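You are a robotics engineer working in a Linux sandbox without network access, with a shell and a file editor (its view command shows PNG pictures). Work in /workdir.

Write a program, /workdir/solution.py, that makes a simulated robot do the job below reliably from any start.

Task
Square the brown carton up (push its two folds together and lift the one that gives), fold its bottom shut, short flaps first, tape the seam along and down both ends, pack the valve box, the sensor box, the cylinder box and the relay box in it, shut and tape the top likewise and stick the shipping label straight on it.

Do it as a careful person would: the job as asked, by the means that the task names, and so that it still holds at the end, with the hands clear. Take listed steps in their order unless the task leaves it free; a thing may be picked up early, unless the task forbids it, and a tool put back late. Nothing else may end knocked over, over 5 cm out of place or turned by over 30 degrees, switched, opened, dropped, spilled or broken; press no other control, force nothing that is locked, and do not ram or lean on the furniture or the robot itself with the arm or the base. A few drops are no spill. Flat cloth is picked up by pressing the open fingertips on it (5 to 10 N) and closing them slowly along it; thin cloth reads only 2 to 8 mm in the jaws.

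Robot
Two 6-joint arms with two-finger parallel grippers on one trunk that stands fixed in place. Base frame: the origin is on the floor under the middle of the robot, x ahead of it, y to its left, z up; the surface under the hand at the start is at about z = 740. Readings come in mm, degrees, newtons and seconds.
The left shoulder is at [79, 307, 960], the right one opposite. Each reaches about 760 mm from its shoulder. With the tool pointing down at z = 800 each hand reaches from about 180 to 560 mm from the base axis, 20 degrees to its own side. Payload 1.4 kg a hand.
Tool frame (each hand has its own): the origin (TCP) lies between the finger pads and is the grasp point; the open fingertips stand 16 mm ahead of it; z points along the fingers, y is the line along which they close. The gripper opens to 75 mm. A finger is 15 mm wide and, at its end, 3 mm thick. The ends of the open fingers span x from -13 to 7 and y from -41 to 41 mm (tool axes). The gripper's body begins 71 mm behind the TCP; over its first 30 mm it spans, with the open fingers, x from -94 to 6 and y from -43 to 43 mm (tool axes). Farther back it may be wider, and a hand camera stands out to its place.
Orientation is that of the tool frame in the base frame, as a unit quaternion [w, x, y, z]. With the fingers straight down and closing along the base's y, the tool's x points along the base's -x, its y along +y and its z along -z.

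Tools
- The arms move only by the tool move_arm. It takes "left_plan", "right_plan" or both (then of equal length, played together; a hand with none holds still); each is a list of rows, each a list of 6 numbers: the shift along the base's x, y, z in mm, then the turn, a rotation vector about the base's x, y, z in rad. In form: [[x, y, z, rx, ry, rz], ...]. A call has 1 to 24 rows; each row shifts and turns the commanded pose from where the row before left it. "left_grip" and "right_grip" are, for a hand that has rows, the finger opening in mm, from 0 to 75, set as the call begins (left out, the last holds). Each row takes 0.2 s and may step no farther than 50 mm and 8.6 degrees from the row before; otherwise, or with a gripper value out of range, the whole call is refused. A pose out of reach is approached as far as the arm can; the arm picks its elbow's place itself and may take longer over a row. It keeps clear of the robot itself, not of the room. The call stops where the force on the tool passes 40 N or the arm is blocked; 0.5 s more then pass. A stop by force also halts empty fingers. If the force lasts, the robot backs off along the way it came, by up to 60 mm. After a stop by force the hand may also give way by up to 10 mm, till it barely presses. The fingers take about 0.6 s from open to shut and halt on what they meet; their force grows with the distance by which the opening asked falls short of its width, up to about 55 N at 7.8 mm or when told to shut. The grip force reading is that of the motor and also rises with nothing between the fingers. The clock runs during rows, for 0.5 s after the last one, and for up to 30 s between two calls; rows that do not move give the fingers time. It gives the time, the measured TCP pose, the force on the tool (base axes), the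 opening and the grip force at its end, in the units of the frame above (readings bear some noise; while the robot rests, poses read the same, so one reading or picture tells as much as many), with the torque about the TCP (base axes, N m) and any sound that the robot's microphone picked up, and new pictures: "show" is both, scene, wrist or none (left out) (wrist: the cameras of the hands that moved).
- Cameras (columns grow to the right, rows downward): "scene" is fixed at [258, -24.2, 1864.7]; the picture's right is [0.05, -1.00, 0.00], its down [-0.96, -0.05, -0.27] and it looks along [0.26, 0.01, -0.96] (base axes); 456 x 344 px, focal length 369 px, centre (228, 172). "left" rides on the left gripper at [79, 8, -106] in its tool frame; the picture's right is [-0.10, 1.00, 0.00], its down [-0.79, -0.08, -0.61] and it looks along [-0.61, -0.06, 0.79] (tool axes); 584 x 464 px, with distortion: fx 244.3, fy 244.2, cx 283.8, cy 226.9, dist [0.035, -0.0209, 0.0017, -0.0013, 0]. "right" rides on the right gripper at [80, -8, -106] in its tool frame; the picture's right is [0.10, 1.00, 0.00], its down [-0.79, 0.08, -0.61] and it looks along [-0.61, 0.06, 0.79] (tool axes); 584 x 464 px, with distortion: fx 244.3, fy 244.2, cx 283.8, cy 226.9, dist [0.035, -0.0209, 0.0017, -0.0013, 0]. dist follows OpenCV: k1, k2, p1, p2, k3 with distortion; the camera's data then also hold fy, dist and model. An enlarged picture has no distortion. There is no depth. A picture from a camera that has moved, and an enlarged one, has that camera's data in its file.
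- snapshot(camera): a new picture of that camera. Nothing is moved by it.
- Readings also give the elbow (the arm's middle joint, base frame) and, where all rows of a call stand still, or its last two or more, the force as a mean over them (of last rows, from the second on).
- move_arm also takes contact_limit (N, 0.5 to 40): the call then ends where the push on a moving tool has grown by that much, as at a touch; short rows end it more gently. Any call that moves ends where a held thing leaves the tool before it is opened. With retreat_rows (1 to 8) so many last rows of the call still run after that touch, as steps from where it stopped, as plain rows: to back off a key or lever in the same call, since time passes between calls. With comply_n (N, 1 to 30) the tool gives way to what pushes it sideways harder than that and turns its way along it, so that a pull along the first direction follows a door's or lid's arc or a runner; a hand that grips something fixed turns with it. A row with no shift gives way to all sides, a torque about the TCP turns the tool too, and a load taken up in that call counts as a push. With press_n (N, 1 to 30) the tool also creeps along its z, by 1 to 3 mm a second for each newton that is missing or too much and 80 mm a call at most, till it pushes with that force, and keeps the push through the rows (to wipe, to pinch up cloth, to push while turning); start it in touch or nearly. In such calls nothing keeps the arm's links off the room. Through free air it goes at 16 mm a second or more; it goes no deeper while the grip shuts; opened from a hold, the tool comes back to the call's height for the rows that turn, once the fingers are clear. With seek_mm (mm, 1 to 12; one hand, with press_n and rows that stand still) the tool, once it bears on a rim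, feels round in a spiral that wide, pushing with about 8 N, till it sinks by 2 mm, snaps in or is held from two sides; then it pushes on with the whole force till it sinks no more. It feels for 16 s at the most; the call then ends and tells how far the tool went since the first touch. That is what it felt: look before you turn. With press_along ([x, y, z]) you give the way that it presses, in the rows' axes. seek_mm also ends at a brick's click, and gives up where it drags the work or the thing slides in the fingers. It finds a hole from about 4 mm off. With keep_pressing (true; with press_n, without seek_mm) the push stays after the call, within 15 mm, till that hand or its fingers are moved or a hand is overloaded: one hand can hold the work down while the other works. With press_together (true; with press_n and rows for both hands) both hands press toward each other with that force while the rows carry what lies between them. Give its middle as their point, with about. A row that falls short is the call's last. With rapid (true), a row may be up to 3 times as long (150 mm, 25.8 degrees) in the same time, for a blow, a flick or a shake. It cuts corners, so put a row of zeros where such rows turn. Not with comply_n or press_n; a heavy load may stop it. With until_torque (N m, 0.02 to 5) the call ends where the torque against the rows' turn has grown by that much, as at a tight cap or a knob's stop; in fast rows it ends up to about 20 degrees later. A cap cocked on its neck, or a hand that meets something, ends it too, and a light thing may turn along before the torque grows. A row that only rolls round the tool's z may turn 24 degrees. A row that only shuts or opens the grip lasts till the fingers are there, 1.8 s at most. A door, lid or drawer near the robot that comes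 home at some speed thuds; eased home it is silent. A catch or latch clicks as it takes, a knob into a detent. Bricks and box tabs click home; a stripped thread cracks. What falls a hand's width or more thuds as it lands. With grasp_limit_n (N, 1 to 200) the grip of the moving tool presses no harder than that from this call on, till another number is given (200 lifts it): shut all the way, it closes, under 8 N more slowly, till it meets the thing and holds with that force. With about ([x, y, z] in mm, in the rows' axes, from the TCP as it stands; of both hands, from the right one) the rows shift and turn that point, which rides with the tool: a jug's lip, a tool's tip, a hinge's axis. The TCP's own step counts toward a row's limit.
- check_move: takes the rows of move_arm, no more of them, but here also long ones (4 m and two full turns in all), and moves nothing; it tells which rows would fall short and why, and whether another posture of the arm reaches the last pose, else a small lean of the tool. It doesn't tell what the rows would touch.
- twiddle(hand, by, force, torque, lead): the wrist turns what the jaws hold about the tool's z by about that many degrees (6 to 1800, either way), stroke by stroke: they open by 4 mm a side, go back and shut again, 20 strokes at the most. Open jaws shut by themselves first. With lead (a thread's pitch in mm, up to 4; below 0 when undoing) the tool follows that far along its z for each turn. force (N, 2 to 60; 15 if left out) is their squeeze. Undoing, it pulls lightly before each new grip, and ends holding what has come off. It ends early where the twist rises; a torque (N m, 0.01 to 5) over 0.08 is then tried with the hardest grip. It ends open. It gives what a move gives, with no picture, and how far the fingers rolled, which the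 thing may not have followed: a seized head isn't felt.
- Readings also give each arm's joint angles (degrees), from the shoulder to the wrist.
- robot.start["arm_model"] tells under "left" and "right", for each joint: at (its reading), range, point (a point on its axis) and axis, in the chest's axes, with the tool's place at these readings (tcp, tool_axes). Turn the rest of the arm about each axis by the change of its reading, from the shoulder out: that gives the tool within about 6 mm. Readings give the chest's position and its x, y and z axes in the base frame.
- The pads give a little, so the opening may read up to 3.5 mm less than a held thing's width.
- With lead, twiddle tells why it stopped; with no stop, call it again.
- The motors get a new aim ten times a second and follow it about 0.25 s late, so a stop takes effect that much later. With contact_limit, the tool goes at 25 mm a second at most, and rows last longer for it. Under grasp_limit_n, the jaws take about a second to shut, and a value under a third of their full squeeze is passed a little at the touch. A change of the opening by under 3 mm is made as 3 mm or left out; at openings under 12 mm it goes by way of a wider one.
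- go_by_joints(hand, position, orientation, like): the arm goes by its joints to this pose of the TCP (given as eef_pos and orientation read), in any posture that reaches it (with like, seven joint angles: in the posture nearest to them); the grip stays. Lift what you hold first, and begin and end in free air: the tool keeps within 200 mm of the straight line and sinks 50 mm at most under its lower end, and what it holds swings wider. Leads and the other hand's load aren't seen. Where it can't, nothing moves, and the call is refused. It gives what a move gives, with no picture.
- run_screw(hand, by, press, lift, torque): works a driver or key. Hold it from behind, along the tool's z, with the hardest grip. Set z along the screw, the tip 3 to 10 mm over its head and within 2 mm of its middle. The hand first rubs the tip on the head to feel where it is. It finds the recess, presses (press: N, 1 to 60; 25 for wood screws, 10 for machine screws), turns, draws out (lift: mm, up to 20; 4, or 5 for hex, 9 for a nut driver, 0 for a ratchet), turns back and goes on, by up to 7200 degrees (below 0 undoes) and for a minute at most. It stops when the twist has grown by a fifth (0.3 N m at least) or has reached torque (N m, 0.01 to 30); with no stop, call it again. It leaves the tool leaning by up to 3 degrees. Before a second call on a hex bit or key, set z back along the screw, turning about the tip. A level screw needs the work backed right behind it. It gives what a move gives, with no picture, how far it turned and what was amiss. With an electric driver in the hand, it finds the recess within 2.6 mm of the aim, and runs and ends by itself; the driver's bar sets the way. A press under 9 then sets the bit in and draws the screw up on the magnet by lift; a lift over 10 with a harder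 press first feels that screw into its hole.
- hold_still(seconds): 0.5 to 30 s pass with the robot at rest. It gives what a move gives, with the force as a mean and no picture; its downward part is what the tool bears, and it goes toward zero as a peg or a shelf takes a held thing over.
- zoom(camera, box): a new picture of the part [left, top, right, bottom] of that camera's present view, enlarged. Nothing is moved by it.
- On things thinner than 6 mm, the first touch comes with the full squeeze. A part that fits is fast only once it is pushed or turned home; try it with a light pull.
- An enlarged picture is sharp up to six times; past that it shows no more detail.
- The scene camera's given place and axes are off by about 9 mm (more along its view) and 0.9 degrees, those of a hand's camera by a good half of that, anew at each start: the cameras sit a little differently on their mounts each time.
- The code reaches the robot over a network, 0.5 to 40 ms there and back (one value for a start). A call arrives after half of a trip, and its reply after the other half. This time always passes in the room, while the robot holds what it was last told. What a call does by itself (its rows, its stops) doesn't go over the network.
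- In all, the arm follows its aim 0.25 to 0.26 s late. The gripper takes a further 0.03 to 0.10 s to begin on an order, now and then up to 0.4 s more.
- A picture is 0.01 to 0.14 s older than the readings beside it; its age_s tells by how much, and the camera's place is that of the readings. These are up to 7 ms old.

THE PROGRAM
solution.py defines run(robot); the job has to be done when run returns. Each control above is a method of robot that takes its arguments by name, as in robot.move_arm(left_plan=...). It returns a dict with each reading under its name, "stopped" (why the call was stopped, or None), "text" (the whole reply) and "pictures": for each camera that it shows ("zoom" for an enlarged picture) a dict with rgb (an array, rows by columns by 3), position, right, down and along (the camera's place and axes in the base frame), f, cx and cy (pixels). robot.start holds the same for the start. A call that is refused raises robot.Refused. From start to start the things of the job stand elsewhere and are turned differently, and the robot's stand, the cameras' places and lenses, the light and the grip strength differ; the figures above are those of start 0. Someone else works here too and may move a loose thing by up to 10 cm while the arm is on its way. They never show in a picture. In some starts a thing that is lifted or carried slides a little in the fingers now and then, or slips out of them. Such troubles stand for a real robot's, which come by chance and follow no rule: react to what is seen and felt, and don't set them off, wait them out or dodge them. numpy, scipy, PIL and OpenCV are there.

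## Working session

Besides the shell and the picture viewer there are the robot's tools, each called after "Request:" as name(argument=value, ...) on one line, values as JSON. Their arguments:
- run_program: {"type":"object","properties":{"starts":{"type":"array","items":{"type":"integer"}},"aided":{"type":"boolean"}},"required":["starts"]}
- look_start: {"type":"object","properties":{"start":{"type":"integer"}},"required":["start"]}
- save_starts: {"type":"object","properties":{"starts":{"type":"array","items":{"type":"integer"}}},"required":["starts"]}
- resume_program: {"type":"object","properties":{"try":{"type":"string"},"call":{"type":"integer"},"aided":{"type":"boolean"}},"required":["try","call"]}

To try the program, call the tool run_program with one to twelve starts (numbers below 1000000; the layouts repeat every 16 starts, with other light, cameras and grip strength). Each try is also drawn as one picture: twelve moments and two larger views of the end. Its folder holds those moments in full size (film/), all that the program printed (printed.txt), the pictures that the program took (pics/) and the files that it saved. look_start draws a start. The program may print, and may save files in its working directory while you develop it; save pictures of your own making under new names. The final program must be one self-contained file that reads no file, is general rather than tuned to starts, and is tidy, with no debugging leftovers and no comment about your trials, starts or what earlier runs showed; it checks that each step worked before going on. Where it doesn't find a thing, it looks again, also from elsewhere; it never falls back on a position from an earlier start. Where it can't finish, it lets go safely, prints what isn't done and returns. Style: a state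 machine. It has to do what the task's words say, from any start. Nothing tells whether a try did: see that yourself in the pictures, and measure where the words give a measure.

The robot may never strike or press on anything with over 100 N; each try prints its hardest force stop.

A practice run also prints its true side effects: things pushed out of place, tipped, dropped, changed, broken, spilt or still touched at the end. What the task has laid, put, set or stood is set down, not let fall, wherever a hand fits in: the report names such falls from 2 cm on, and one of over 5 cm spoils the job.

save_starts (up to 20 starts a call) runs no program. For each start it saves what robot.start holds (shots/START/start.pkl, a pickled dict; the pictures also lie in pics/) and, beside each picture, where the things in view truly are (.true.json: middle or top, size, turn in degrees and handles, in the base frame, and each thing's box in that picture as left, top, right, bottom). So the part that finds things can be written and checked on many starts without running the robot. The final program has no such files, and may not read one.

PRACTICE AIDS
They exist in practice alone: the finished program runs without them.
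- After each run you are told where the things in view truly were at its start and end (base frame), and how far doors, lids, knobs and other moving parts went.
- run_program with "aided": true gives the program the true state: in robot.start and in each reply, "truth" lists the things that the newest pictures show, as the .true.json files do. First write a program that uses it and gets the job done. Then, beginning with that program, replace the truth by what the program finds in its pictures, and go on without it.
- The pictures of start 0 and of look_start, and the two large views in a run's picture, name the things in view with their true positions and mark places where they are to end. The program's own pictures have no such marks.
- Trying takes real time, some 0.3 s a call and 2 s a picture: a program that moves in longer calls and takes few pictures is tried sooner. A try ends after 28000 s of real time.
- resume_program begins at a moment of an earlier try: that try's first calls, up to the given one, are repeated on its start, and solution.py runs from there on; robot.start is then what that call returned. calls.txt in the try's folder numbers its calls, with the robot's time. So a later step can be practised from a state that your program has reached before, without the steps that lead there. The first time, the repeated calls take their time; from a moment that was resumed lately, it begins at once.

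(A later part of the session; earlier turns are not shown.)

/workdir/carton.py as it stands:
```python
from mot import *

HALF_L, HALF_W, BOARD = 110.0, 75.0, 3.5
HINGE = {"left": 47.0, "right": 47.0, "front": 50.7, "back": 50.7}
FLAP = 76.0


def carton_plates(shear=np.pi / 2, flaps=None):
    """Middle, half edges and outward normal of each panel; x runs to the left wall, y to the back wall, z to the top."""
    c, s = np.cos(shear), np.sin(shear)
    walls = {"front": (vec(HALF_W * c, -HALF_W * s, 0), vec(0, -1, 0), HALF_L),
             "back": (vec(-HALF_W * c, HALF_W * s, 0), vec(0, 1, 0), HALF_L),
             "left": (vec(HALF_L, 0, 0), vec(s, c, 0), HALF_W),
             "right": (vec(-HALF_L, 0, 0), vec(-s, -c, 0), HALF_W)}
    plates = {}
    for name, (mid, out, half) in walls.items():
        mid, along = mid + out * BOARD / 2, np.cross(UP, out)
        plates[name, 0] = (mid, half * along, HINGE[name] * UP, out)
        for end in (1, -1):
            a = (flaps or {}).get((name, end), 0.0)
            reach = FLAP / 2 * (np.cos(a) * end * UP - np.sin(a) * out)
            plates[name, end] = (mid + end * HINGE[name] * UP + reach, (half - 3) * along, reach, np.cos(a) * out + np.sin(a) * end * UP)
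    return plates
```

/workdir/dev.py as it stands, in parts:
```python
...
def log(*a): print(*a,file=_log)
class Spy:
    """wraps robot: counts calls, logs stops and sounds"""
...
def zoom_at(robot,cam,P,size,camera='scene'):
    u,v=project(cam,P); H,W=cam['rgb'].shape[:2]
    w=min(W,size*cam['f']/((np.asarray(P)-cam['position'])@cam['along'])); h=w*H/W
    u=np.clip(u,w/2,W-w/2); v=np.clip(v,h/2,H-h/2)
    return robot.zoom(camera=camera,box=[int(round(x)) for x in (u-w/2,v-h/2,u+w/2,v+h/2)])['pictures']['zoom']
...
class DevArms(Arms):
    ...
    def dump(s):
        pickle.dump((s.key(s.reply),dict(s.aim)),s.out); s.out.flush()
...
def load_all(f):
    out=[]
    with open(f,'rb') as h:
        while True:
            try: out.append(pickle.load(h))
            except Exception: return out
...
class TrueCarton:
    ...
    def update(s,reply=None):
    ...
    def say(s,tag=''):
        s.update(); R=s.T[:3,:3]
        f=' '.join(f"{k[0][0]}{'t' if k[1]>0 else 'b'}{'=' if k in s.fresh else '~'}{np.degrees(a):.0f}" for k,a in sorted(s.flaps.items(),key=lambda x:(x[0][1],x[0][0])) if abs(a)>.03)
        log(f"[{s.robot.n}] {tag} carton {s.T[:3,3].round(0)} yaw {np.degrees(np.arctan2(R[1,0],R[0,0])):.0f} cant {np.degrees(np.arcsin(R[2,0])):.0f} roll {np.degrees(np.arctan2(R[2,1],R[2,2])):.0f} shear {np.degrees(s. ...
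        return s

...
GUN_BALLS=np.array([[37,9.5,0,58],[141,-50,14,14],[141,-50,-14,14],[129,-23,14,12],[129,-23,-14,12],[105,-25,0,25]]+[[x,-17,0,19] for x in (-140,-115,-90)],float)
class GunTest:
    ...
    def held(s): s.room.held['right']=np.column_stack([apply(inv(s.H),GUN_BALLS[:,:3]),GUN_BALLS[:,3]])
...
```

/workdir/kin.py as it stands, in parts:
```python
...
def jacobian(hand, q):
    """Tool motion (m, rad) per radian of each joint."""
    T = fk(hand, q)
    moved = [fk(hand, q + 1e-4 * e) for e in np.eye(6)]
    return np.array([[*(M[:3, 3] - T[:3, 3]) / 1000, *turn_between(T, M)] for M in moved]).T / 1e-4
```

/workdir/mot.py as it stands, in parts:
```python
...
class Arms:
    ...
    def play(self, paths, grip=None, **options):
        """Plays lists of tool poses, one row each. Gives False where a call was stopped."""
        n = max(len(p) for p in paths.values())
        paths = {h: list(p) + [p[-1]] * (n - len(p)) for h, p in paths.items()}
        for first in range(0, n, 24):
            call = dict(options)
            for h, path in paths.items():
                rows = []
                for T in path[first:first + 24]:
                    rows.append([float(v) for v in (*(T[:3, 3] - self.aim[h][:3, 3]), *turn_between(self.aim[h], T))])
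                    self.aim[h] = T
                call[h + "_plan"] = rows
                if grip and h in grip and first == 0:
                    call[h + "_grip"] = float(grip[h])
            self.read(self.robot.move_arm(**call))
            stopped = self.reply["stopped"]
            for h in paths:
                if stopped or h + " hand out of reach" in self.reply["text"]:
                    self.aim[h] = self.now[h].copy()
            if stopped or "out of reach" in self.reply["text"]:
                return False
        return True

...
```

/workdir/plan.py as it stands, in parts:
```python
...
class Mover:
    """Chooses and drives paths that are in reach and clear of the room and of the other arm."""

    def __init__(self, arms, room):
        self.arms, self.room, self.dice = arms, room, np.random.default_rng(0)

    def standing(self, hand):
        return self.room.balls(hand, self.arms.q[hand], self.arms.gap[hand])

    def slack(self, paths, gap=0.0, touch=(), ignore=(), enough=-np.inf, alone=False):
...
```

View /workdir/v/a.png

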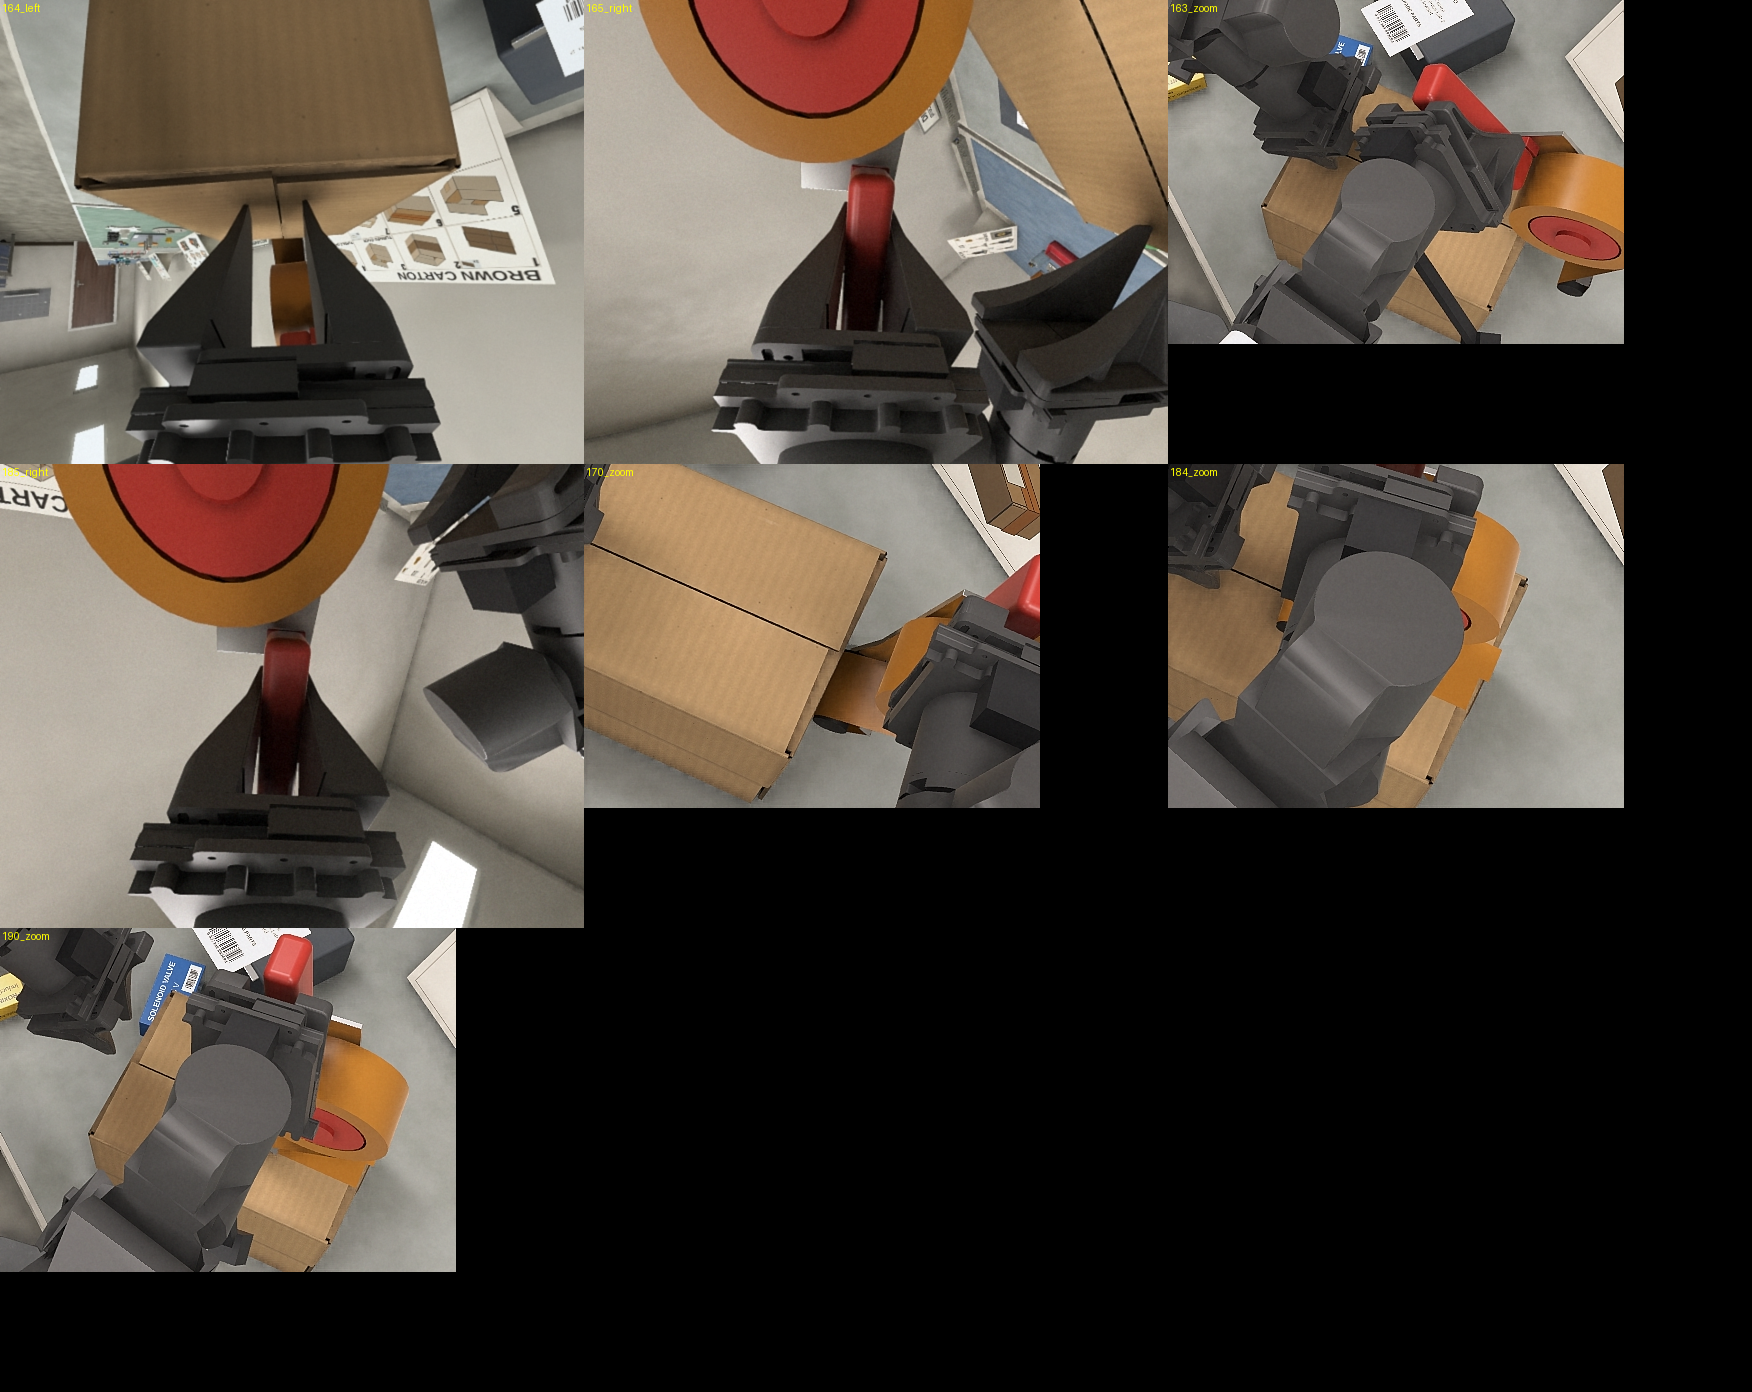

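```bash
cd /workdir; cat runs/045_start5/solution.py; head -c 1500 runs/045_start5/calls.txt; python3 - <<'E'
import pickle
D=pickle.load(open('/workdir/runs/045_start5/cal.pkl','rb')); print(len(D),D[0])
E
```

```text
import sys; sys.path.insert(0,'/workdir')
from dev import *
def run(robot):
    t0=time.time()
    robot=Spy(robot); A=DevArms(robot); room=Room(); M=Mover(A,room)
    room.put('stuff',pose((700,0,740)),vec(500,900,85)); room.put('card',pose((900,-300,740)),vec(240,300,350))
    M.travel('right',tool(vec(200,-650,950),-UP,x=vec(-.4,1,0)))
    M.travel('left',tool(vec(250,550,950),-UP,x=vec(-.6,-1,0)))
    robot.snapshot(camera='scene'); t=robot.truth['sensor box']; u=rz(rad(t['yaw']))[:,0]
    T=max((tool(vec(*t['centre'])+8*UP,-UP,x=s*u) for s in (1,-1)),key=lambda T:ik('left',T)[1])
    M.travel('left',shifted(T,110*UP),70); A.settle({'left':shifted(T,50*UP)},2); A.move({'left':shifted(A.aim['left'],-50*UP)},mm=15)
    A.grip('left',0,grasp_limit_n=25); A.move({'left':shifted(T,130*UP)},mm=25)
    rng=np.random.default_rng(1); data=[]
    while len(data)<45:
        p=vec(rng.uniform(300,550),rng.uniform(-200,200),rng.uniform(890,1020)); z=rng.normal(0,.6,3)+vec(.3,-.3,-1)
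        T=tool(p,z,x=rng.normal(0,1,3))
        if M.slack({'left':[T]},gap=40)<25 or np.abs(ik('left',T)[0]-A.q['left']).max()>1.1: continue
        try: M.travel('left',T)
        except Trouble: continue
        tr=[x for x in A.reply['truth'] if x['name']=='sensor box']
        if tr: data.append(dict(q=A.q['left'],aim=A.aim['left'],now=A.now['left'],t=tr[0],F=A.force['left'],tq=A.torque['left']))
        if robot.n>110: break
    pickle.dump(data,open('cal.pkl','wb')); log(len(data),A.reply['time'],t0,time.time()-t0)
1 3.8 s move_arm
2 6.5 s move_arm
3 6.5 s snapshot
4 9.2 s move_arm
5 10.1 s move_arm
6 10.9 s move_arm
7 12.2 s move_arm
8 14.7 s move_arm
9 16.4 s move_arm
10 17.9 s move_arm
11 19.9 s move_arm
12 21.8 s move_arm
13 24.4 s move_arm
14 26.1 s move_arm
15 28.9 s move_arm
16 30.2 s move_arm
17 32.5 s move_arm
18 34.0 s move_arm
19 35.5 s move_arm
20 37.2 s move_arm
21 39.1 s move_arm
22 42.3 s move_arm
23 44.2 s move_arm
24 45.8 s move_arm
25 48.7 s move_arm
26 51.6 s move_arm
27 53.1 s move_arm
28 55.1 s move_arm
29 57.0 s move_arm
30 58.7 s move_arm
31 60.9 s move_arm
32 62.4 s move_arm
33 64.1 s move_arm
34 65.8 s move_arm
35 67.0 s move_arm
36 69.6 s move_arm
37 71.3 s move_arm
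38 73.7 s move_arm
39 74.8 s move_arm
40 75.9 s move_arm
41 77.8 s move_arm
42 79.8 s move_arm
43 81.1 s move_arm
44 83.6 s move_arm
45 86.6 s move_arm
46 89.0 s move_arm
47 91.3 s move_arm
48 93.0 s move_arm
49 95.0 s move_arm
50 96.9 s move_arm
51 98.4 s move_arm
52 99.8 s move_arm
53 102.1 s move_arm
54 104.1 s move_arm
45 {'q': array([0.80634211, 0.30543262, 1.58301363, 0.99483767, 1.63188285,
       0.74351026]), 'aim': array([[-9.72942306e-01,  6.11334712e-02,  2.22813750e-01,
         3.09898219e+02],
       [ 3.23726347e-02,  9.90917112e-01, -1.30519309e-01,
         1.14357053e+01],
       [-2.28769056e-01, -1.19774690e-01, -9.66084232e-01,
         9.49713665e+02],
       [ 0.00000000e+00,  0.00000000e+00,  0.00000000e+00,
         1.00000000e+00]]), 'now': array([[-9.72904703e-01,  7.10619305e-02,  2.20015094e-01,
         3.09800000e+02],
       [ 3.98862449e-02,  9.88914379e-01, -1.43029503e-01,
         1.09000000e+01],
       [-2.27740043e-01, -1.30378500e-01, -9.64953843e-01,
         9.50500000e+02],
       [ 0.00000000e+00,  0.00000000e+00,  0.00000000e+00,
         1.00000000e+00]]), 't': {'name': 'sensor box', 'centre': [311.0, 8.0, 940.0], 'size': [80.0, 36.0, 28.0], 'yaw': 178.0, 'tilt': 16, 'foot_top_z': [914.0, 965.0]}, 'F': array([-2.5,  3.1, -1.2]), 'tq': array([-0.01,  0.08, -0.1 ])}
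```

```bash
cd /workdir; cat > t.py <<'E'
from dev import *
np.set_printoptions(precision=2,suppress=True,linewidth=200)
for s in (5,1):
    D=pickle.load(open(f'runs/045_start{s}/cal.pkl','rb'))
    qa=np.array([ik('left',d['aim'])[0] for d in D]); qm=np.array([ik('left',d['now'])[0] for d in D]); qr=np.array([d['q'] for d in D])
    print('ik-read',np.degrees(qm-qr).mean(0),np.degrees(qm-qr).std(0))
    e=np.degrees(qm-qa)[1:]; v=np.degrees(np.diff(qa,axis=0)); sg=np.tanh(v/1.5)
    g=np.array([jacobian('left',q)[2] for q in qa])[1:]
    pe=np.array([d['now'][:3,3]-d['aim'][:3,3] for d in D]); print('pos err',pe.mean(0),pe.std(0))
    res=[]
    for j in range(6):
        X=np.c_[np.ones(len(e)),sg[:,j],g[:,j]]; c=np.linalg.lstsq(X,e[:,j],rcond=None)[0]; res.append(e[:,j]-X@c)
        print(j,'std',e[:,j].std().round(2),'coef',c,'res',res[-1].std().round(2))
    r=np.radians(np.array(res).T); print('res mm',np.array([1000*jacobian('left',q)[:3]@x for q,x in zip(qa[1:],r)]).std(0))
E
python3 t.py; python3 -c "
import pickle
s=pickle.load(open('/workdir/shots/5/start.pkl','rb')); print(s.keys()); print({k:v for k,v in s['pictures']['left'].items() if k!='rgb'}); print(s['text'])"
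```

```text
ik-read [0.   0.   0.01 0.   0.   0.  ] [0.05 0.06 0.07 0.09 0.08 0.06]
pos err [-1.04  0.94 -3.82] [2.25 3.1  4.21]
0 std 0.3 coef [-0.04 -0.21  0.  ] res 0.22
1 std 0.75 coef [ 0.04 -0.72  0.03] res 0.2
2 std 0.7 coef [ 0.61 -0.62  0.39] res 0.36
3 std 0.83 coef [-0.08 -0.68 -2.16] res 0.38
4 std 0.55 coef [-0.01 -0.44 -2.96] res 0.21
5 std 0.5 coef [ 0.04 -0.41 -4.04] res 0.21
res mm [1.25 1.22 1.62]
ik-read [-0.01 -0.01  0.01 -0.02 -0.01 -0.01] [0.04 0.05 0.08 0.1  0.07 0.06]
pos err [-1.02  1.4  -4.23] [2.11 2.36 4.1 ]
0 std 0.22 coef [-0.07 -0.18  0.  ] res 0.13
1 std 0.82 coef [-0.08 -0.81 -0.23] res 0.24
2 std 0.74 coef [-0.22 -0.72 -2.16] res 0.25
3 std 0.69 coef [ 0.12 -0.6  -0.72] res 0.32
4 std 0.56 coef [ 0.02 -0.46 -2.81] res 0.19
5 std 0.46 coef [-0.   -0.4  -3.68] res 0.17
res mm [0.83 0.69 1.59]
dict_keys(['stopped', 'text', 'time', 'left_eef_pos', 'left_orientation', 'left_wrist_force', 'left_ft_torque', 'left_opening', 'left_finger_force', 'left_joint angles', 'left_elbow', 'right_eef_pos', 'right_orientation', 'right_wrist_force', 'right_ft_torque', 'right_opening', 'right_finger_force', 'right_joint angles', 'right_elbow', 'chest position', 'chest axes', 'pictures', 'arm_model'])
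{'position': array([ 278.6,  172.1, 1061.6]), 'right': array([ 0.1   ,  0.9949, -0.0133]), 'down': array([ 0.7829, -0.0705,  0.6181]), 'along': array([ 0.614 , -0.0722, -0.786 ]), 'f': 244.3, 'cx': 283.8, 'cy': 226.9, 'fy': 244.2, 'dist': array([ 0.035 , -0.0209,  0.0017, -0.0013,  0.    ]), 'model': 'radial', 'age_s': 0.05}
time: 0.0
left_eef_pos: [359.9, 163.1, 956.4]
left_orientation: [0.003, 0.002, 1.0, -0.007]
left_wrist_force: [0.2, 0.3, 0.0]
left_ft_torque: [-0.02, 0.01, -0.03]
left_opening: 75.0
left_finger_force: 0.1
left_joint angles: [21.5, 21.2, 0.0, 84.7, 73.5, 89.4, 21.3]
left_elbow: [167.1, 258.2, 1205.9]
right_eef_pos: [324.2, -76.4, 956.7]
right_orientation: [0.002, -0.003, 1.0, 0.008]
right_wrist_force: [0.0, 0.4, 0.7]
right_ft_torque: [0.0, 0.02, -0.02]
right_opening: 75.0
right_finger_force: 0.0
right_joint angles: [35.7, 23.6, 0.0, 81.3, 74.4, 89.4, 35.4]
right_elbow: [161.9, -227.0, 1201.9]
chest position: [0.2, 0.2, 960.1]
chest axes: [[1.0, 0.0, 0.0], [0.0, 1.0, 0.0], [0.0, 0.0, 1.0]]
```

```bash
cd /workdir; mkdir -p old src; cp kin.py mot.py carton.py shape.py plan.py dev.py old/
cat > src/a_geometry.py <<'E'
import itertools
from typing import NamedTuple

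import cv2
import numpy as np
from scipy.spatial.transform import Rotation

# ---------------------------------------------------------------- geometry (mm, base frame)

rad, deg, norm = np.radians, np.degrees, np.linalg.norm
ZERO = np.zeros(3)
AHEAD, LEFTWARD, UP = np.eye(3)
TABLE = 740.0


class Trouble(Exception):
    """A step did not work."""


def require(condition, complaint):
    if not condition:
        raise Trouble(complaint)


def vec(*a):
    return np.array(a, float)


def unit(v):
    return np.asarray(v, float) / norm(v)


def level(v):
    return unit(vec(v[0], v[1], 0))


def cross(a, b):
    return vec(a[1] * b[2] - a[2] * b[1], a[2] * b[0] - a[0] * b[2], a[0] * b[1] - a[1] * b[0])


def wrap(angle, period=2 * np.pi):
    return (angle + period / 2) % period - period / 2


def heading(v):
    return np.arctan2(v[1], v[0])


def toward(a, b, degrees):
    """The direction a, turned by that many degrees toward b, which stands square to it."""
    return np.cos(rad(degrees)) * a + np.sin(rad(degrees)) * b


def rot(turn):
    return cv2.Rodrigues(np.asarray(turn, float))[0]


def rx(a):
    c, s = np.cos(a), np.sin(a)
    return np.array([[1, 0, 0], [0, c, -s], [0, s, c]])


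def ry(a):
    c, s = np.cos(a), np.sin(a)
    return np.array([[c, 0, s], [0, 1, 0], [-s, 0, c]])


def rz(a):
    c, s = np.cos(a), np.sin(a)
    return np.array([[c, -s, 0], [s, c, 0], [0, 0, 1]])


def pose(p=ZERO, R=None):
    T = np.eye(4)
    T[:3, 3] = p
    if R is not None:
        T[:3, :3] = R
    return T


def frame(p, z, x=None, y=None):
    """The pose at p with that z, and its x (or y) as near as can be to the one given."""
    z = unit(z)
    x = cross(y, z) if x is None else x
    x = unit(x - z * (x @ z))
    return pose(p, np.column_stack([x, cross(z, x), z]))


def inv(T):
    return pose(-T[:3, :3].T @ T[:3, 3], T[:3, :3].T)


def apply(T, p):
    return np.asarray(p, float) @ T[:3, :3].T + T[:3, 3]


def shifted(T, d):
    return pose(T[:3, 3] + d, T[:3, :3])


def turned(T, turn, about):
    return pose(about, rot(turn)) @ pose(-about) @ T


def turn_between(A, B):
    return Rotation.from_matrix(B[:3, :3] @ A[:3, :3].T).as_rotvec()


def blend(A, B, t):
    return pose(A[:3, 3] + t * (B[:3, 3] - A[:3, 3]), rot(t * turn_between(A, B)) @ A[:3, :3])


def span(A, B, mm, degrees):
    """How many steps of that size lie between two poses."""
    return max(norm(B[:3, 3] - A[:3, 3]) / mm, deg(norm(turn_between(A, B))) / degrees)


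def fractions(steps):
    n = max(1, int(np.ceil(steps)))
    return np.arange(1, n + 1) / n
E
cat > src/b_arms.py <<'E'
from a_geometry import *
# ---------------------------------------------------------------- the arms

SIDE = {"left": 1.0, "right": -1.0}
OTHER = {"left": "right", "right": "left"}
Q_LOW = rad([-148, -88, 2, -88, 2, -118])
Q_HIGH = rad([173, 118, 175, 88, 178, 118])
UPPER, FORE, FORE_BEND, WRIST = 264.0, np.hypot(245, 60), np.arctan2(60, 245), 74.0
TCP_OFFSET = vec(44, 0, 166.3)
TOOL_AT_ZERO = ry(np.pi / 2)
TIP = vec(0, 0, 16)
STIFFNESS = vec(80, 80, 80, 10, 10, 10)  # N m per rad
FRICTION_LAG = rad([0.2, 0.75, 0.65, 0.62, 0.44, 0.4])


def chain(hand, q):
    """Elbow, two wrist points and the tool pose for six joint angles."""
    s = SIDE[hand]
    R = rz(-s * q[0])
    shoulder = vec(60, 300 * s, 960) + 20 * R[:, 0]
    R = R @ ry(q[1])
    elbow = shoulder + UPPER * R[:, 2]
    R = R @ ry(q[2] - np.pi / 2)
    wrist = elbow + R @ vec(245, 0, 60)
    R = R @ ry(q[3])
    knuckle = wrist + WRIST * R[:, 0]
    R = R @ rz(s * (q[4] - np.pi / 2)) @ rx(-s * q[5]) @ TOOL_AT_ZERO
    return elbow, wrist, knuckle, pose(knuckle + R @ TCP_OFFSET, R)


def fk(hand, q):
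    return chain(hand, q)[-1]


def ik(hand, T):
    """Joint angles for a tool pose, and their distance (rad) from the nearest limit; below 0 is out of reach."""
    s = SIDE[hand]
    w = T[:3, 3] - T[:3, :3] @ TCP_OFFSET - vec(60, 300 * s, 960)
    swing = heading(w)
    M = rz(-swing) @ T[:3, :3] @ TOOL_AT_ZERO.T
    pitch = wrap(np.arctan2(-M[2, 0], M[0, 0]) - np.pi / 2) + np.pi / 2
    yaw = np.arcsin(min(1, max(-1, M[1, 0])))
    roll = np.arctan2(-M[1, 2], M[1, 1])
    r = np.hypot(w[0], w[1]) - 20 - WRIST * np.cos(pitch)
    z = w[2] + WRIST * np.sin(pitch)
    c = (r * r + z * z - UPPER ** 2 - FORE ** 2) / (2 * UPPER * FORE)
    bend = np.arccos(min(1, max(-1, c)))
    lean = np.arctan2(r, z) - np.arctan2(FORE * np.sin(bend), UPPER + FORE * np.cos(bend))
    elbow = bend + FORE_BEND
    q = vec(-s * swing, lean, elbow, pitch - lean - elbow + np.pi / 2, np.pi / 2 + s * yaw, -s * roll)
    return q, min((q - Q_LOW).min(), (Q_HIGH - q).min(), 0.5 * (bend - 0.25) if c < 1 else 0.875 - c)


def jacobian(hand, q, point):
    """Motion (mm per rad of each joint) of a point given in the tool frame."""
    s = SIDE[hand]
    elbow, wrist, knuckle, T = chain(hand, q)
    base, R = vec(60, 300 * s, 960), rz(-s * q[0])
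    axes = [-s * UP, R[:, 1], R[:, 1], R[:, 1], s * cross(knuckle - wrist, R[:, 1]) / WRIST, -s * T[:3, 2]]
    return np.cross(axes, apply(T, point) - [base, base + 20 * R[:, 0], elbow, wrist, knuckle, knuckle]).T


def fingertips(p, z, x=None, y=None):
    """The tool pose that has the fingertips at p."""
    return frame(p, z, x, y) @ pose(-TIP)


class Push(NamedTuple):
    """A tool pose, with the force that a point of the tool is to exert there."""
    pose: np.ndarray
    force: np.ndarray = ZERO
    at: np.ndarray = TIP


def as_push(goal):
    return goal if isinstance(goal, Push) else Push(goal)


class Arms:
    """Drives the soft arms, allowing for their joints' offsets, give and friction."""

    def __init__(self, robot):
        self.robot = robot
        self.offset = {h: np.zeros(6) for h in SIDE}
        self.lead = {h: np.zeros(6) for h in SIDE}
        self.trim = {h: np.zeros(6) for h in SIDE}
        self.weight = {h: (0.0, ZERO) for h in SIDE}
        self.reply = robot.start
        self.sent, self.goal = {}, {}
        for hand in SIDE:
            self.start_afresh(hand)

    def reading(self, hand):
        w, x, y, z = self.reply[hand + "_orientation"]
        return pose(self.reply[hand + "_eef_pos"], Rotation.from_quat([x, y, z, w]).as_matrix())

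    def angles(self, hand):
        return rad(np.delete(self.reply[hand + "_joint angles"], 2))

    def q(self, hand):
        return self.angles(hand) + self.offset[hand]

    def now(self, hand):
        return fk(hand, self.q(hand))

    def tip(self, hand):
        return apply(self.now(hand), TIP)

    def opening(self, hand):
        return self.reply[hand + "_opening"]

    def aim(self, hand):
        return self.goal[hand].pose

    def start_afresh(self, hand):
        self.sent[hand], self.goal[hand] = self.reading(hand), Push(self.now(hand))

    def give(self, hand, q, force, at):
        """How far the joints give under that force."""
        return jacobian(hand, q, at).T @ force / 1000 / STIFFNESS

    def allowance(self, hand, q):
        newtons, at = self.weight[hand]
        return self.give(hand, q, newtons * UP, at) + self.lead[hand] + self.trim[hand] - self.offset[hand]

    def exerted(self, hand, at=TIP):
        """The force that this point of the tool exerts, from how far the joints have given."""
        q = self.q(hand)
        given = ik(hand, self.sent[hand])[0] - self.allowance(hand, q) - q
        return np.linalg.lstsq(np.array([self.give(hand, q, e, at) / FRICTION_LAG for e in np.eye(3)]).T, given / FRICTION_LAG, rcond=None)[0]

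    def command(self, hand, goal):
        """The pose to ask for, so that the tool gets to the goal."""
        q, margin = ik(hand, goal.pose)
        before, margin_before = ik(hand, self.aim(hand))
        require(margin > min(margin_before, 0) - 0.05, f"the {hand} arm cannot reach")
        self.lead[hand] = np.clip(self.lead[hand] + 8 * (q - before), -FRICTION_LAG, FRICTION_LAG)
        self.goal[hand] = goal
        q = np.clip(q + self.give(hand, q, goal.force, goal.at) + self.allowance(hand, q), Q_LOW, Q_HIGH)
        q[2] = max(q[2], FORE_BEND + 0.2)
        return fk(hand, q)

    def play(self, paths, grip=None, rapid=False, **options):
        """Plays goals, a row for each, both hands in step."""
        limit = (90, 24) if rapid else (49, 8.4)
        rows = {h: [] for h in paths}
        sent, kept = dict(self.sent), (dict(self.goal), dict(self.lead))
        try:
            for k in range(max(map(len, paths.values()))):
                asked = {h: self.command(h, as_push(path[min(k, len(path) - 1)])) for h, path in paths.items()}
                n = len(fractions(max(span(sent[h], asked[h], *limit) for h in paths)))
                for h, T in asked.items():
                    rows[h] += [(np.r_[T[:3, 3] - sent[h][:3, 3], turn_between(sent[h], T)] / n).tolist()] * n
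                sent.update(asked)
        except Trouble:
            self.goal, self.lead = kept
            raise
        self.sent = sent
        options.update({h + "_grip": float(opening) for h, opening in (grip or {}).items()}, **({"rapid": True} if rapid else {}))
        self.heard = ""
        for first in range(0, max(map(len, rows.values())), 24):
            self.reply = self.robot.move_arm(**{h + "_plan": r[first:first + 24] for h, r in rows.items()}, **options)
            text = self.reply["text"]
            self.heard += "".join(line for line in text.splitlines() if line.startswith("heard"))
            if self.reply["stopped"] or "out of reach" in text:
                for hand in paths:
                    self.start_afresh(hand)
                raise Trouble(f"the arm was stopped ({self.reply['stopped'] or 'out of reach'})")

    def move(self, goals, mm=30, degrees=6, **options):
        """Moves straight through the goals, by about that much a row."""
        goals = {h: [as_push(g) for g in (way if isinstance(way, list) else [way])] for h, way in goals.items()}
        paths = {h: [self.goal[h]] for h in goals}
        for k in range(max(map(len, goals.values()))):
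            legs = {h: (paths[h][-1], way[min(k, len(way) - 1)]) for h, way in goals.items()}
            steps = max(max(span(a.pose, b.pose, mm, degrees), norm(b.force - a.force) / 5) for a, b in legs.values())
            for h, (a, b) in legs.items():
                at = b.at if b.force.any() else a.at
                paths[h] += [Push(blend(a.pose, b.pose, t), a.force + t * (b.force - a.force), at) for t in fractions(steps)]
        self.play({h: path[1:] for h, path in paths.items()}, **options)

    def grip(self, hand, opening, newtons=200):
        self.play({hand: [self.goal[hand]]}, {hand: opening}, grasp_limit_n=newtons)
        return self.opening(hand)

    def settle(self, *hands, within=2.5):
        """Takes out what the hands, in free air, still fall short of their goals."""
        hands = [h for h in hands if span(self.now(h), self.aim(h), within, within / 2) > 1]
        for h in hands:
            self.trim[h] = self.trim[h] + np.clip(ik(h, self.aim(h))[0] - self.q(h), -0.03, 0.03)
        if hands:
            self.play({h: [self.goal[h]] for h in hands})
E
cat > src/c_room.py <<'E'
from b_arms import *
# ---------------------------------------------------------------- keeping clear of things

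# The hand as balls (x, y, z, radius) in the tool frame.
FINGER = np.array([[1, 2, 12, 4], [-8, 2, 12, 4], [-2, 3, -5, 7], [-20, 3, -5, 7], [-5, 7, -26, 10], [-38, 7, -28, 10]], float)
PALM = np.array([[x, y, -53, 15] for x in (-10, -45, -80) for y in (-20, 20)]
                + [[x, y, -75, 15] for x in (-8, -44, -80) for y in (-29, 29)]
                + [[-80, 0, -92, 17], [-44, 0, -100, 30], [-44, 0, -133, 30], [-44, 0, -166, 33],
                   [12, 0, -124, 8], [32, 0, -124, 8], [54, 0, -124, 8], [88, 0, -124, 21]], float)
SWEEP = vec(450, 450, 400, 250, 180, 120)  # mm that the hand moves per rad of each joint


def arm_balls(hand, q, opening):
    """The arm as balls; those of the fingers come first."""
    elbow, wrist, knuckle, T = chain(hand, q)
    finger = FINGER + vec(0, opening / 2, 0, 0)
    finger[:, 1] = np.minimum(finger[:, 1], 44 - finger[:, 3])
    balls = np.vstack([finger, finger * vec(1, -1, 1, 1), PALM])
    balls[:, :3] = apply(T, balls[:, :3])
    motor = knuckle + 68 * cross(knuckle - wrist, rz(-SIDE[hand] * q[0])[:, 1]) / WRIST
    links = [[*motor, 38], [*wrist, 38], [*elbow, 48]]
    links += [[*(wrist + t * (elbow - wrist)), 32 + 14 * t] for t in (0.2, 0.4, 0.6, 0.8)]
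    return np.vstack([balls, links])


def ball_gap(a, b):
    return (norm(a[:, None, :3] - b[None, :, :3], axis=2) - a[:, None, 3] - b[None, :, 3]).min()


def block_gaps(poses, halves, balls):
    """The distance of each ball (columns) from each block (rows)."""
    d = np.abs((balls[None, :, :3] - poses[:, None, :3, 3]) @ poses[:, :3, :3]) - halves[:, None]
    return norm(np.maximum(d, 0), axis=2) + np.minimum(d.max(2), 0) - balls[:, 3]


class Room:
    """Blocks (name, pose, half sizes) to keep clear of; the fingers may touch those named in touch."""

    def __init__(self, blocks, touch=(), ignore=()):
        self.names, poses, halves = zip(*(b for b in blocks if not b[0].startswith(ignore)))
        self.poses, self.halves = np.array(poses), np.array(halves)
        self.touched = [k for k, name in enumerate(self.names) if name.startswith(touch)]

    def gap(self, balls):
        gaps = block_gaps(self.poses, self.halves, balls)
        gaps[self.touched, :2 * len(FINGER)] = np.inf
        return gaps.min()


class Mover:
    """Chooses and drives paths that are in reach and clear of the room and of the other arm."""

    def __init__(self, arms, blocks):
        self.arms, self.blocks = arms, blocks
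        self.held = {}
        self.dice = np.random.default_rng(0)

    def balls(self, hand, q=None, opening=None):
        q = self.arms.q(hand) if q is None else q
        balls = arm_balls(hand, q, self.arms.opening(hand) if opening is None else opening)
        if hand not in self.held:
            return balls
        load = self.held[hand]
        return np.vstack([balls, np.column_stack([apply(fk(hand, q), load[:, :3]), load[:, 3]])])

    def slack(self, paths, room, opening=0.0, rest=(), enough=-np.inf):
        """The least room (mm) along paths of goals; a degree short of a joint's limit counts as 2 mm."""
        least, joints = np.inf, {h: [] for h in paths}
        for hand, path in paths.items():
            for goal in path:
                q, margin = ik(hand, as_push(goal).pose)
                joints[hand].append(q)
                least = min(least, 2 * deg(margin) - (30 if margin < 0 else 0))
                if least < enough:
                    return least
        for k in range(max(map(len, paths.values()))):
            both = [self.balls(h, qs[min(k, len(qs) - 1)], opening) for h, qs in joints.items()]
            least = min(least, *map(room.gap, both))
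            if len(both) + len(rest) == 2:
                least = min(least, ball_gap(*both, *rest) - 10)
            if least < enough:
                break
        return least

    def best(self, options, make, plenty=20.0, need=0.0, opening=0.0, beside=None, **room):
        """Of (cost, ...) options, the one whose paths, from make, have the most room less its cost; None if none has enough."""
        room, rest = Room(self.blocks(), **room), [self.balls(beside)] if beside else []
        top, chosen = -np.inf, None
        for cost, *option in sorted(options, key=lambda o: o[0]):
            if plenty - cost <= top:
                break
            slack = self.slack(make(*option), room, opening, rest, max(top + cost, need))
            if slack >= need and min(slack, plenty) - cost > top:
                top, chosen = min(slack, plenty) - cost, option
        return chosen

    def choose(self, what, options, make, **checks):
        chosen = self.best(options, make, **checks)
        require(chosen is not None, f"no clear way to {what}")
        return chosen

    def route(self, goals, room, openings):
        """Joint waypoints (hands by joints) that take these hands to their goals together, or None."""
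        hands = list(goals)
        rest = [self.balls(h) for h in SIDE if h not in goals]
        first = np.array([ik(h, self.arms.aim(h))[0] for h in hands])
        last = np.array([ik(h, goals[h])[0] for h in hands])

        def room_at(qs):
            both = [self.balls(h, q, openings[h]) for h, q in zip(hands, qs)]
            return np.array([*map(room.gap, both), ball_gap(*both, *rest) - 10]), np.array([b[0, :3] for b in both])

        ends = [room_at(first), room_at(last)]

        def clear(a, b):
            for t in self.dice.permutation(fractions(np.abs((b - a) * SWEEP).sum(1).max() / 25 + 1)):
                gaps, tips = room_at(a + t * (b - a))
                wanted = 25.0
                for end_gaps, end_tips in ends:
                    away = norm(tips - end_tips, axis=1)
                    wanted = np.minimum(wanted, end_gaps - 3 + 0.15 * np.r_[away, away.min()])
                if (gaps < wanted).any():
                    return False
            return True

        def near(qs, spread):
            found = []
            for hand, q in zip(hands, qs):
                T = fk(hand, q)
                shift = self.dice.normal(0, spread / 2, 3) + self.dice.uniform(0, spread) * UP - self.dice.uniform(0, spread) * T[:3, 2]
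                found.append(ik(hand, shifted(T, shift))[0] + self.dice.normal(0, spread / 500, 6) * vec(0, 0, 0, 1, 1, 1))
            return np.clip(found, Q_LOW + vec(0.1, 0.1, 0.5, 0.1, 0.15, 0.1), Q_HIGH - 0.15)

        if clear(first, last):
            return [first, last]
        for spread in (50, 100, 160, 240, 320)[:5 if rest else 2]:
            ways = [[first, near(first + t * (last - first), spread), last] for t in self.dice.uniform(0, 1, 25)]
            ways += [[first, near(first, spread), near(last, spread), last] for _ in range(45 if rest else 10)]
            for way in sorted(ways, key=lambda w: norm(np.diff(w, axis=0) * SWEEP, axis=2).sum()):
                if all(clear(a, b) for a, b in zip(way, way[1:])):
                    return way
        return None

    def travel(self, goals, grip=None, ignore=()):
        """Takes the hands through free air to their goals: together if that is clear, else in turn."""
        grip = {h: opening for h, opening in (grip or {}).items() if h in goals}
        require(all(ik(h, T)[1] > -0.02 for h, T in goals.items()), "a hand's goal is out of reach")
        room = Room(self.blocks(), ignore=ignore)
        openings = {h: max(self.arms.opening(h), grip.get(h, 0)) for h in goals}
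        for hands in dict.fromkeys([tuple(goals), *((h,) for h in goals)]):
            way = self.route({h: goals[h] for h in hands}, room, openings)
            if way is not None:
                self.drive(hands, way, {h: grip[h] for h in hands if h in grip})
                if len(hands) < len(goals):
                    self.travel({h: T for h, T in goals.items() if h not in hands}, grip, ignore)
                return
        raise Trouble("no clear route for the arm")

    def drive(self, hands, way, grip):
        loaded = any(h in self.held for h in hands)
        pace = (40, 7.5) if loaded else (60, 15)
        paths = {h: [] for h in hands}
        for a, b in zip(way, way[1:]):
            marks = [[fk(h, q) for h, q in zip(hands, a + t * (b - a))] for t in np.linspace(0, 1, 5)]
            steps = sum(max(span(A, B, *pace) for A, B in zip(u, v)) for u, v in zip(marks, marks[1:]))
            for t in fractions(steps + 0.7):
                for h, q in zip(hands, a + (t - 0.1 * np.sin(2 * np.pi * t)) * (b - a)):
                    paths[h].append(fk(h, q))
        for h in hands:
            self.arms.trim[h] = np.zeros(6)
        self.arms.play(paths, grip, rapid=not loaded)
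E
cat > xdev.py <<'E'
"""throw-away experiment support on the new motion layer, with truth"""
import sys; sys.path[:0]=['/workdir/src','/workdir']
import dev as D
from dev import log, Spy, TrueCarton, zoom_at, load_all, carton_plates, GUN_BALLS
import glob, os, pickle, time
from c_room import *
def key(r): return np.r_[r['time']*10,r['left_eef_pos'],r['right_eef_pos']]
class XArms(Arms):
    def __init__(s,robot):
        Arms.__init__(s,robot)
        if robot.start.get('time',0)>0:
            best=None
            for f in sorted(glob.glob('/workdir/runs/*/aims.pkl'),key=os.path.getmtime)[::-1][:40]:
                for k,a in load_all(f):
                    d=np.abs(np.array(k)-key(robot.start)).sum()
                    if best is None or d<best[0]: best=(d,a,f)
            if best and best[0]<8: log('resumed',best[0],best[2]); s.sent=best[1]
            else: log('NOT RESUMED')
        s.out=open('aims.pkl','wb')
    def play(s,*a,**k):
        try: Arms.play(s,*a,**k)
        finally: pickle.dump((key(s.reply),dict(s.sent)),s.out); s.out.flush()
ROLLER=vec(141,-50,0)
def hold(a,x=-62): return frame(vec(x,-17,-4),vec(np.sin(a),0,-np.cos(a)),x=vec(1,0,0))
def gun_pose(p,d,th): return frame(p,cross(UP,d),x=-toward(d,UP,th))@pose(-ROLLER)
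class X:
    def __init__(s,robot):
        s.robot=Spy(robot); s.A=XArms(s.robot); s.cam=s.robot.snapshot(camera='scene')['pictures']['scene']
        s.C=TrueCarton(s.robot).say(); s.M=Mover(s.A,s.blocks); s.H=hold(rad(15)); s.err=ZERO; s.frame()
    def blocks(s):
        B=[('table',pose((700,0,TABLE-100)),vec(500,1500,100)),('chest',pose((0,0,680)),vec(155,450,200))]
        for n,t in s.robot.truth.items():
            if n.endswith(' box') or n=='label feeder': B.append((n,pose(t['centre'],rz(rad(t['yaw']))),vec(*t['size'])/2))
        for (w,e),(m,a,b,n) in carton_plates(s.C.shear,s.C.flaps).items():
            B.append((f'carton {w} {e}',s.C.T@frame(m,n,x=a),vec(norm(a),norm(b),1.75)))
        return B
    def frame(s):
        C=s.C; s.d=level(C.T[:3,0]); s.n=cross(UP,s.d); s.c=C.T[:3,3].copy(); s.o=s.c+52.5*UP; s.B=np.array([s.d,s.n,UP]); return s.d,s.n
    def P(s,*p): return s.o+vec(*p)@s.B
    def shot(s,p=(0,0,0),size=450): zoom_at(s.robot,s.cam,s.P(*p),size)
    def state(s,tag=''):
        A=s.A; log(f'[{s.robot.n}] {tag} t={A.reply["time"]}',*[f"{h[0].upper()} tip{s.B@(A.tip(h)-s.o)} e{s.B@(A.tip(h)-apply(A.aim(h),TIP))} F{s.B@A.exerted(h)} g{A.opening(h)}" for h in SIDE])
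    def gun_held(s):
        s.M.held['right']=np.column_stack([apply(inv(s.H),GUN_BALLS[:,:3]),GUN_BALLS[:,3]]); s.A.weight['right']=(4.2,apply(inv(s.H),vec(15,0,0))); s.at=apply(inv(s.H),ROLLER)
    def G(s,p,th,F=(0,0,0)): return Push(gun_pose(s.P(*p)-s.err,s.d,th)@s.H,vec(*F)@s.B,s.at)
    def true_roller(s):
        t=s.robot.truth['red tape gun']; c=vec(*t['centre']); Gn=s.A.now('right')@inv(s.H)
        if not t.get('handles'): return apply(Gn,ROLLER)+c-Gn[:3,3]
        u=unit(vec(*t['handles'][0])-c); z=unit(Gn[:3,2]-u*(u@Gn[:3,2])); x=rot(-z*np.arctan2(-17,-94))@u
        return c+141*x-50*cross(z,x)
    def measure(s): s.err=s.true_roller()-apply(s.A.now('right'),s.at); log('   err',s.B@s.err)
    def gun(s,tag=''):
        s.C.update(); q=s.B@(apply(s.A.now('right'),s.at)+s.err-s.o)
        log(f'[{s.robot.n}] {tag} goal',s.B@(apply(s.A.aim('right'),s.at)+s.err-s.o),'read',q,'true',s.B@(s.true_roller()-s.o),'F',s.B@s.A.exerted('right',s.at),'carton',(s.B@(s.C.T[:3,3]-s.c)).round(0))
        return q
    def thing(s,n): t=s.robot.truth.get(n,{}); log('    ',n,*[t.get(k) for k in ('centre','yaw','tilt','foot_top_z')])
E
cat > solution.py <<'E'
import sys; sys.path.insert(0,'/workdir')
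from xdev import *
def run(robot):
    x=X(robot); A,M,C=x.A,x.M,x.C; x.gun_held(); d,n=x.frame()
    x.measure(); A.goal['right']=Push(A.now('right'),-5*UP,x.at)
    M.travel({'left':frame(vec(420,330,980),vec(.6,-.6,-.6),x=-UP)},{'left':0})
    A.move({'right':[x.G((-10,0,12.5),85,(0,0,-4)),x.G((50,0,12.5),36,(0,0,-4))]},mm=15,degrees=4); x.gun(); x.measure()
    A.move({'right':[x.G((100,0,12.5),36,(0,0,-4))]},mm=12); x.gun()
    def L(s,k,az,lean,xd): return {'left':[fingertips(x.P(s,k,h),toward(-UP,-rz(rad(az))@d,lean),x=(-n,UP,d,-d)[xd]+.01) for h in (30,0)]}
    rest=[np.vstack([M.balls('right',ik('right',x.G(p,th).pose)[0]) for p,th in (((100,0,12),36),((126,0,-60),36),((132,0,-60),58))])]
    room=Room(x.blocks(),touch=('carton',))
    opts=list(itertools.product((80,40,0),(-58,),(-90,-70,-50,-30),(25,40,55),range(4)))
    sl=[M.slack(L(*o),room,0,rest,5) for o in opts]; o=opts[np.argmax(sl)]; log(o,max(sl))
    pre,T=L(*o)['left']; M.travel({'left':pre}); x.state('pre')
    A.move({'left':[T,Push(T,-10*UP)]},mm=15); x.state('hold')
    A.move({'right':[x.G((108,0,12.5),36,(0,0,-2)),x.G((120,0,7),36,(-.7,0,-1))]},mm=6); x.gun()
    A.move({'right':[x.G((126,0,-5),36,(-1,0,0)),x.G((126,0,-12),36,(-2,0,0))]},mm=6); x.gun()
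    A.move({'right':[x.G((126,0,-16),36,(-4,0,0)),x.G((126,0,-40),36,(-4,0,0))]},mm=8); x.gun()
    A.move({'right':[x.G((126,0,-65),36,(-4,0,0))]},mm=8); x.gun(); x.shot((110,0,0),300)
    for th in (44,50,56,62,68,75):
        A.move({'right':x.G((126+max(0,th-49)*.45,0,-65),th,(-4,0,0))},degrees=3); x.gun(th)
        if 'snap' in A.heard: break
    A.move({'right':[x.G((135,0,-65),th),x.G((175,0,-60),th)],'left':[T,pre]}); x.gun()
    M.travel({'left':frame(vec(420,330,980),vec(.6,-.6,-.6),x=-UP)})
    G=pose(vec(469,-496,769),rz(np.radians(10))); T=G@x.H
    T=pose(T[:3,3]-vec(0,0,4),rz(np.radians(14))@T[:3,:3])
    if ik('right',T)[1]<0: T=pose(T[:3,3],rz(np.radians(-28))@T[:3,:3])
    M.travel({'right':shifted(T,50*UP)}); x.thing('red tape gun'); x.state()
    A.move({'right':[T,Push(T,-5*UP,A.weight['right'][1])]},mm=12); x.thing('red tape gun'); x.state()
    A.weight['right']=(0,ZERO); del M.held['right']; A.move({'right':[T,T,T]},grip={'right':60}); x.thing('red tape gun')
    A.move({'right':shifted(T,80*UP)}); x.thing('red tape gun')
    M.travel({'left':fingertips(x.P(190,0,-50),-d-.5*UP,x=-UP)},{'left':75}); x.state(); x.robot.snapshot(camera='left'); x.shot(); C.say()
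E
cat > t.py <<'E'
from xdev import *
import kin
q=vec(.3,.2,1.5,.5,1.2,.4)
for h in SIDE: print(np.abs(jacobian(h,q,ZERO)-1000*kin.jacobian(h,q)[:3]).max(), np.abs(ik(h,fk(h,q))[0]-q).max())
d=rz(rad(126))[:,0]
for T in (frame(vec(420,330,980),vec(.6,-.6,-.6),x=-UP), fingertips(vec(438,-85,868)+190*d,-d-.5*UP,x=-UP)): print(deg(ik('left',T)[0]),ik('left',T)[1])
E
python3 t.py
```

```text
0.021944830069571708 2.220446049250313e-16
0.021944830069571708 2.220446049250313e-16
[-21.   -0.6 115.3  35.3  41.8 -52.3] 0.6942720003918031
[ 32.3  -5.4 161.2 -37.5  70.7 -10.1] 0.24083483649051907
```

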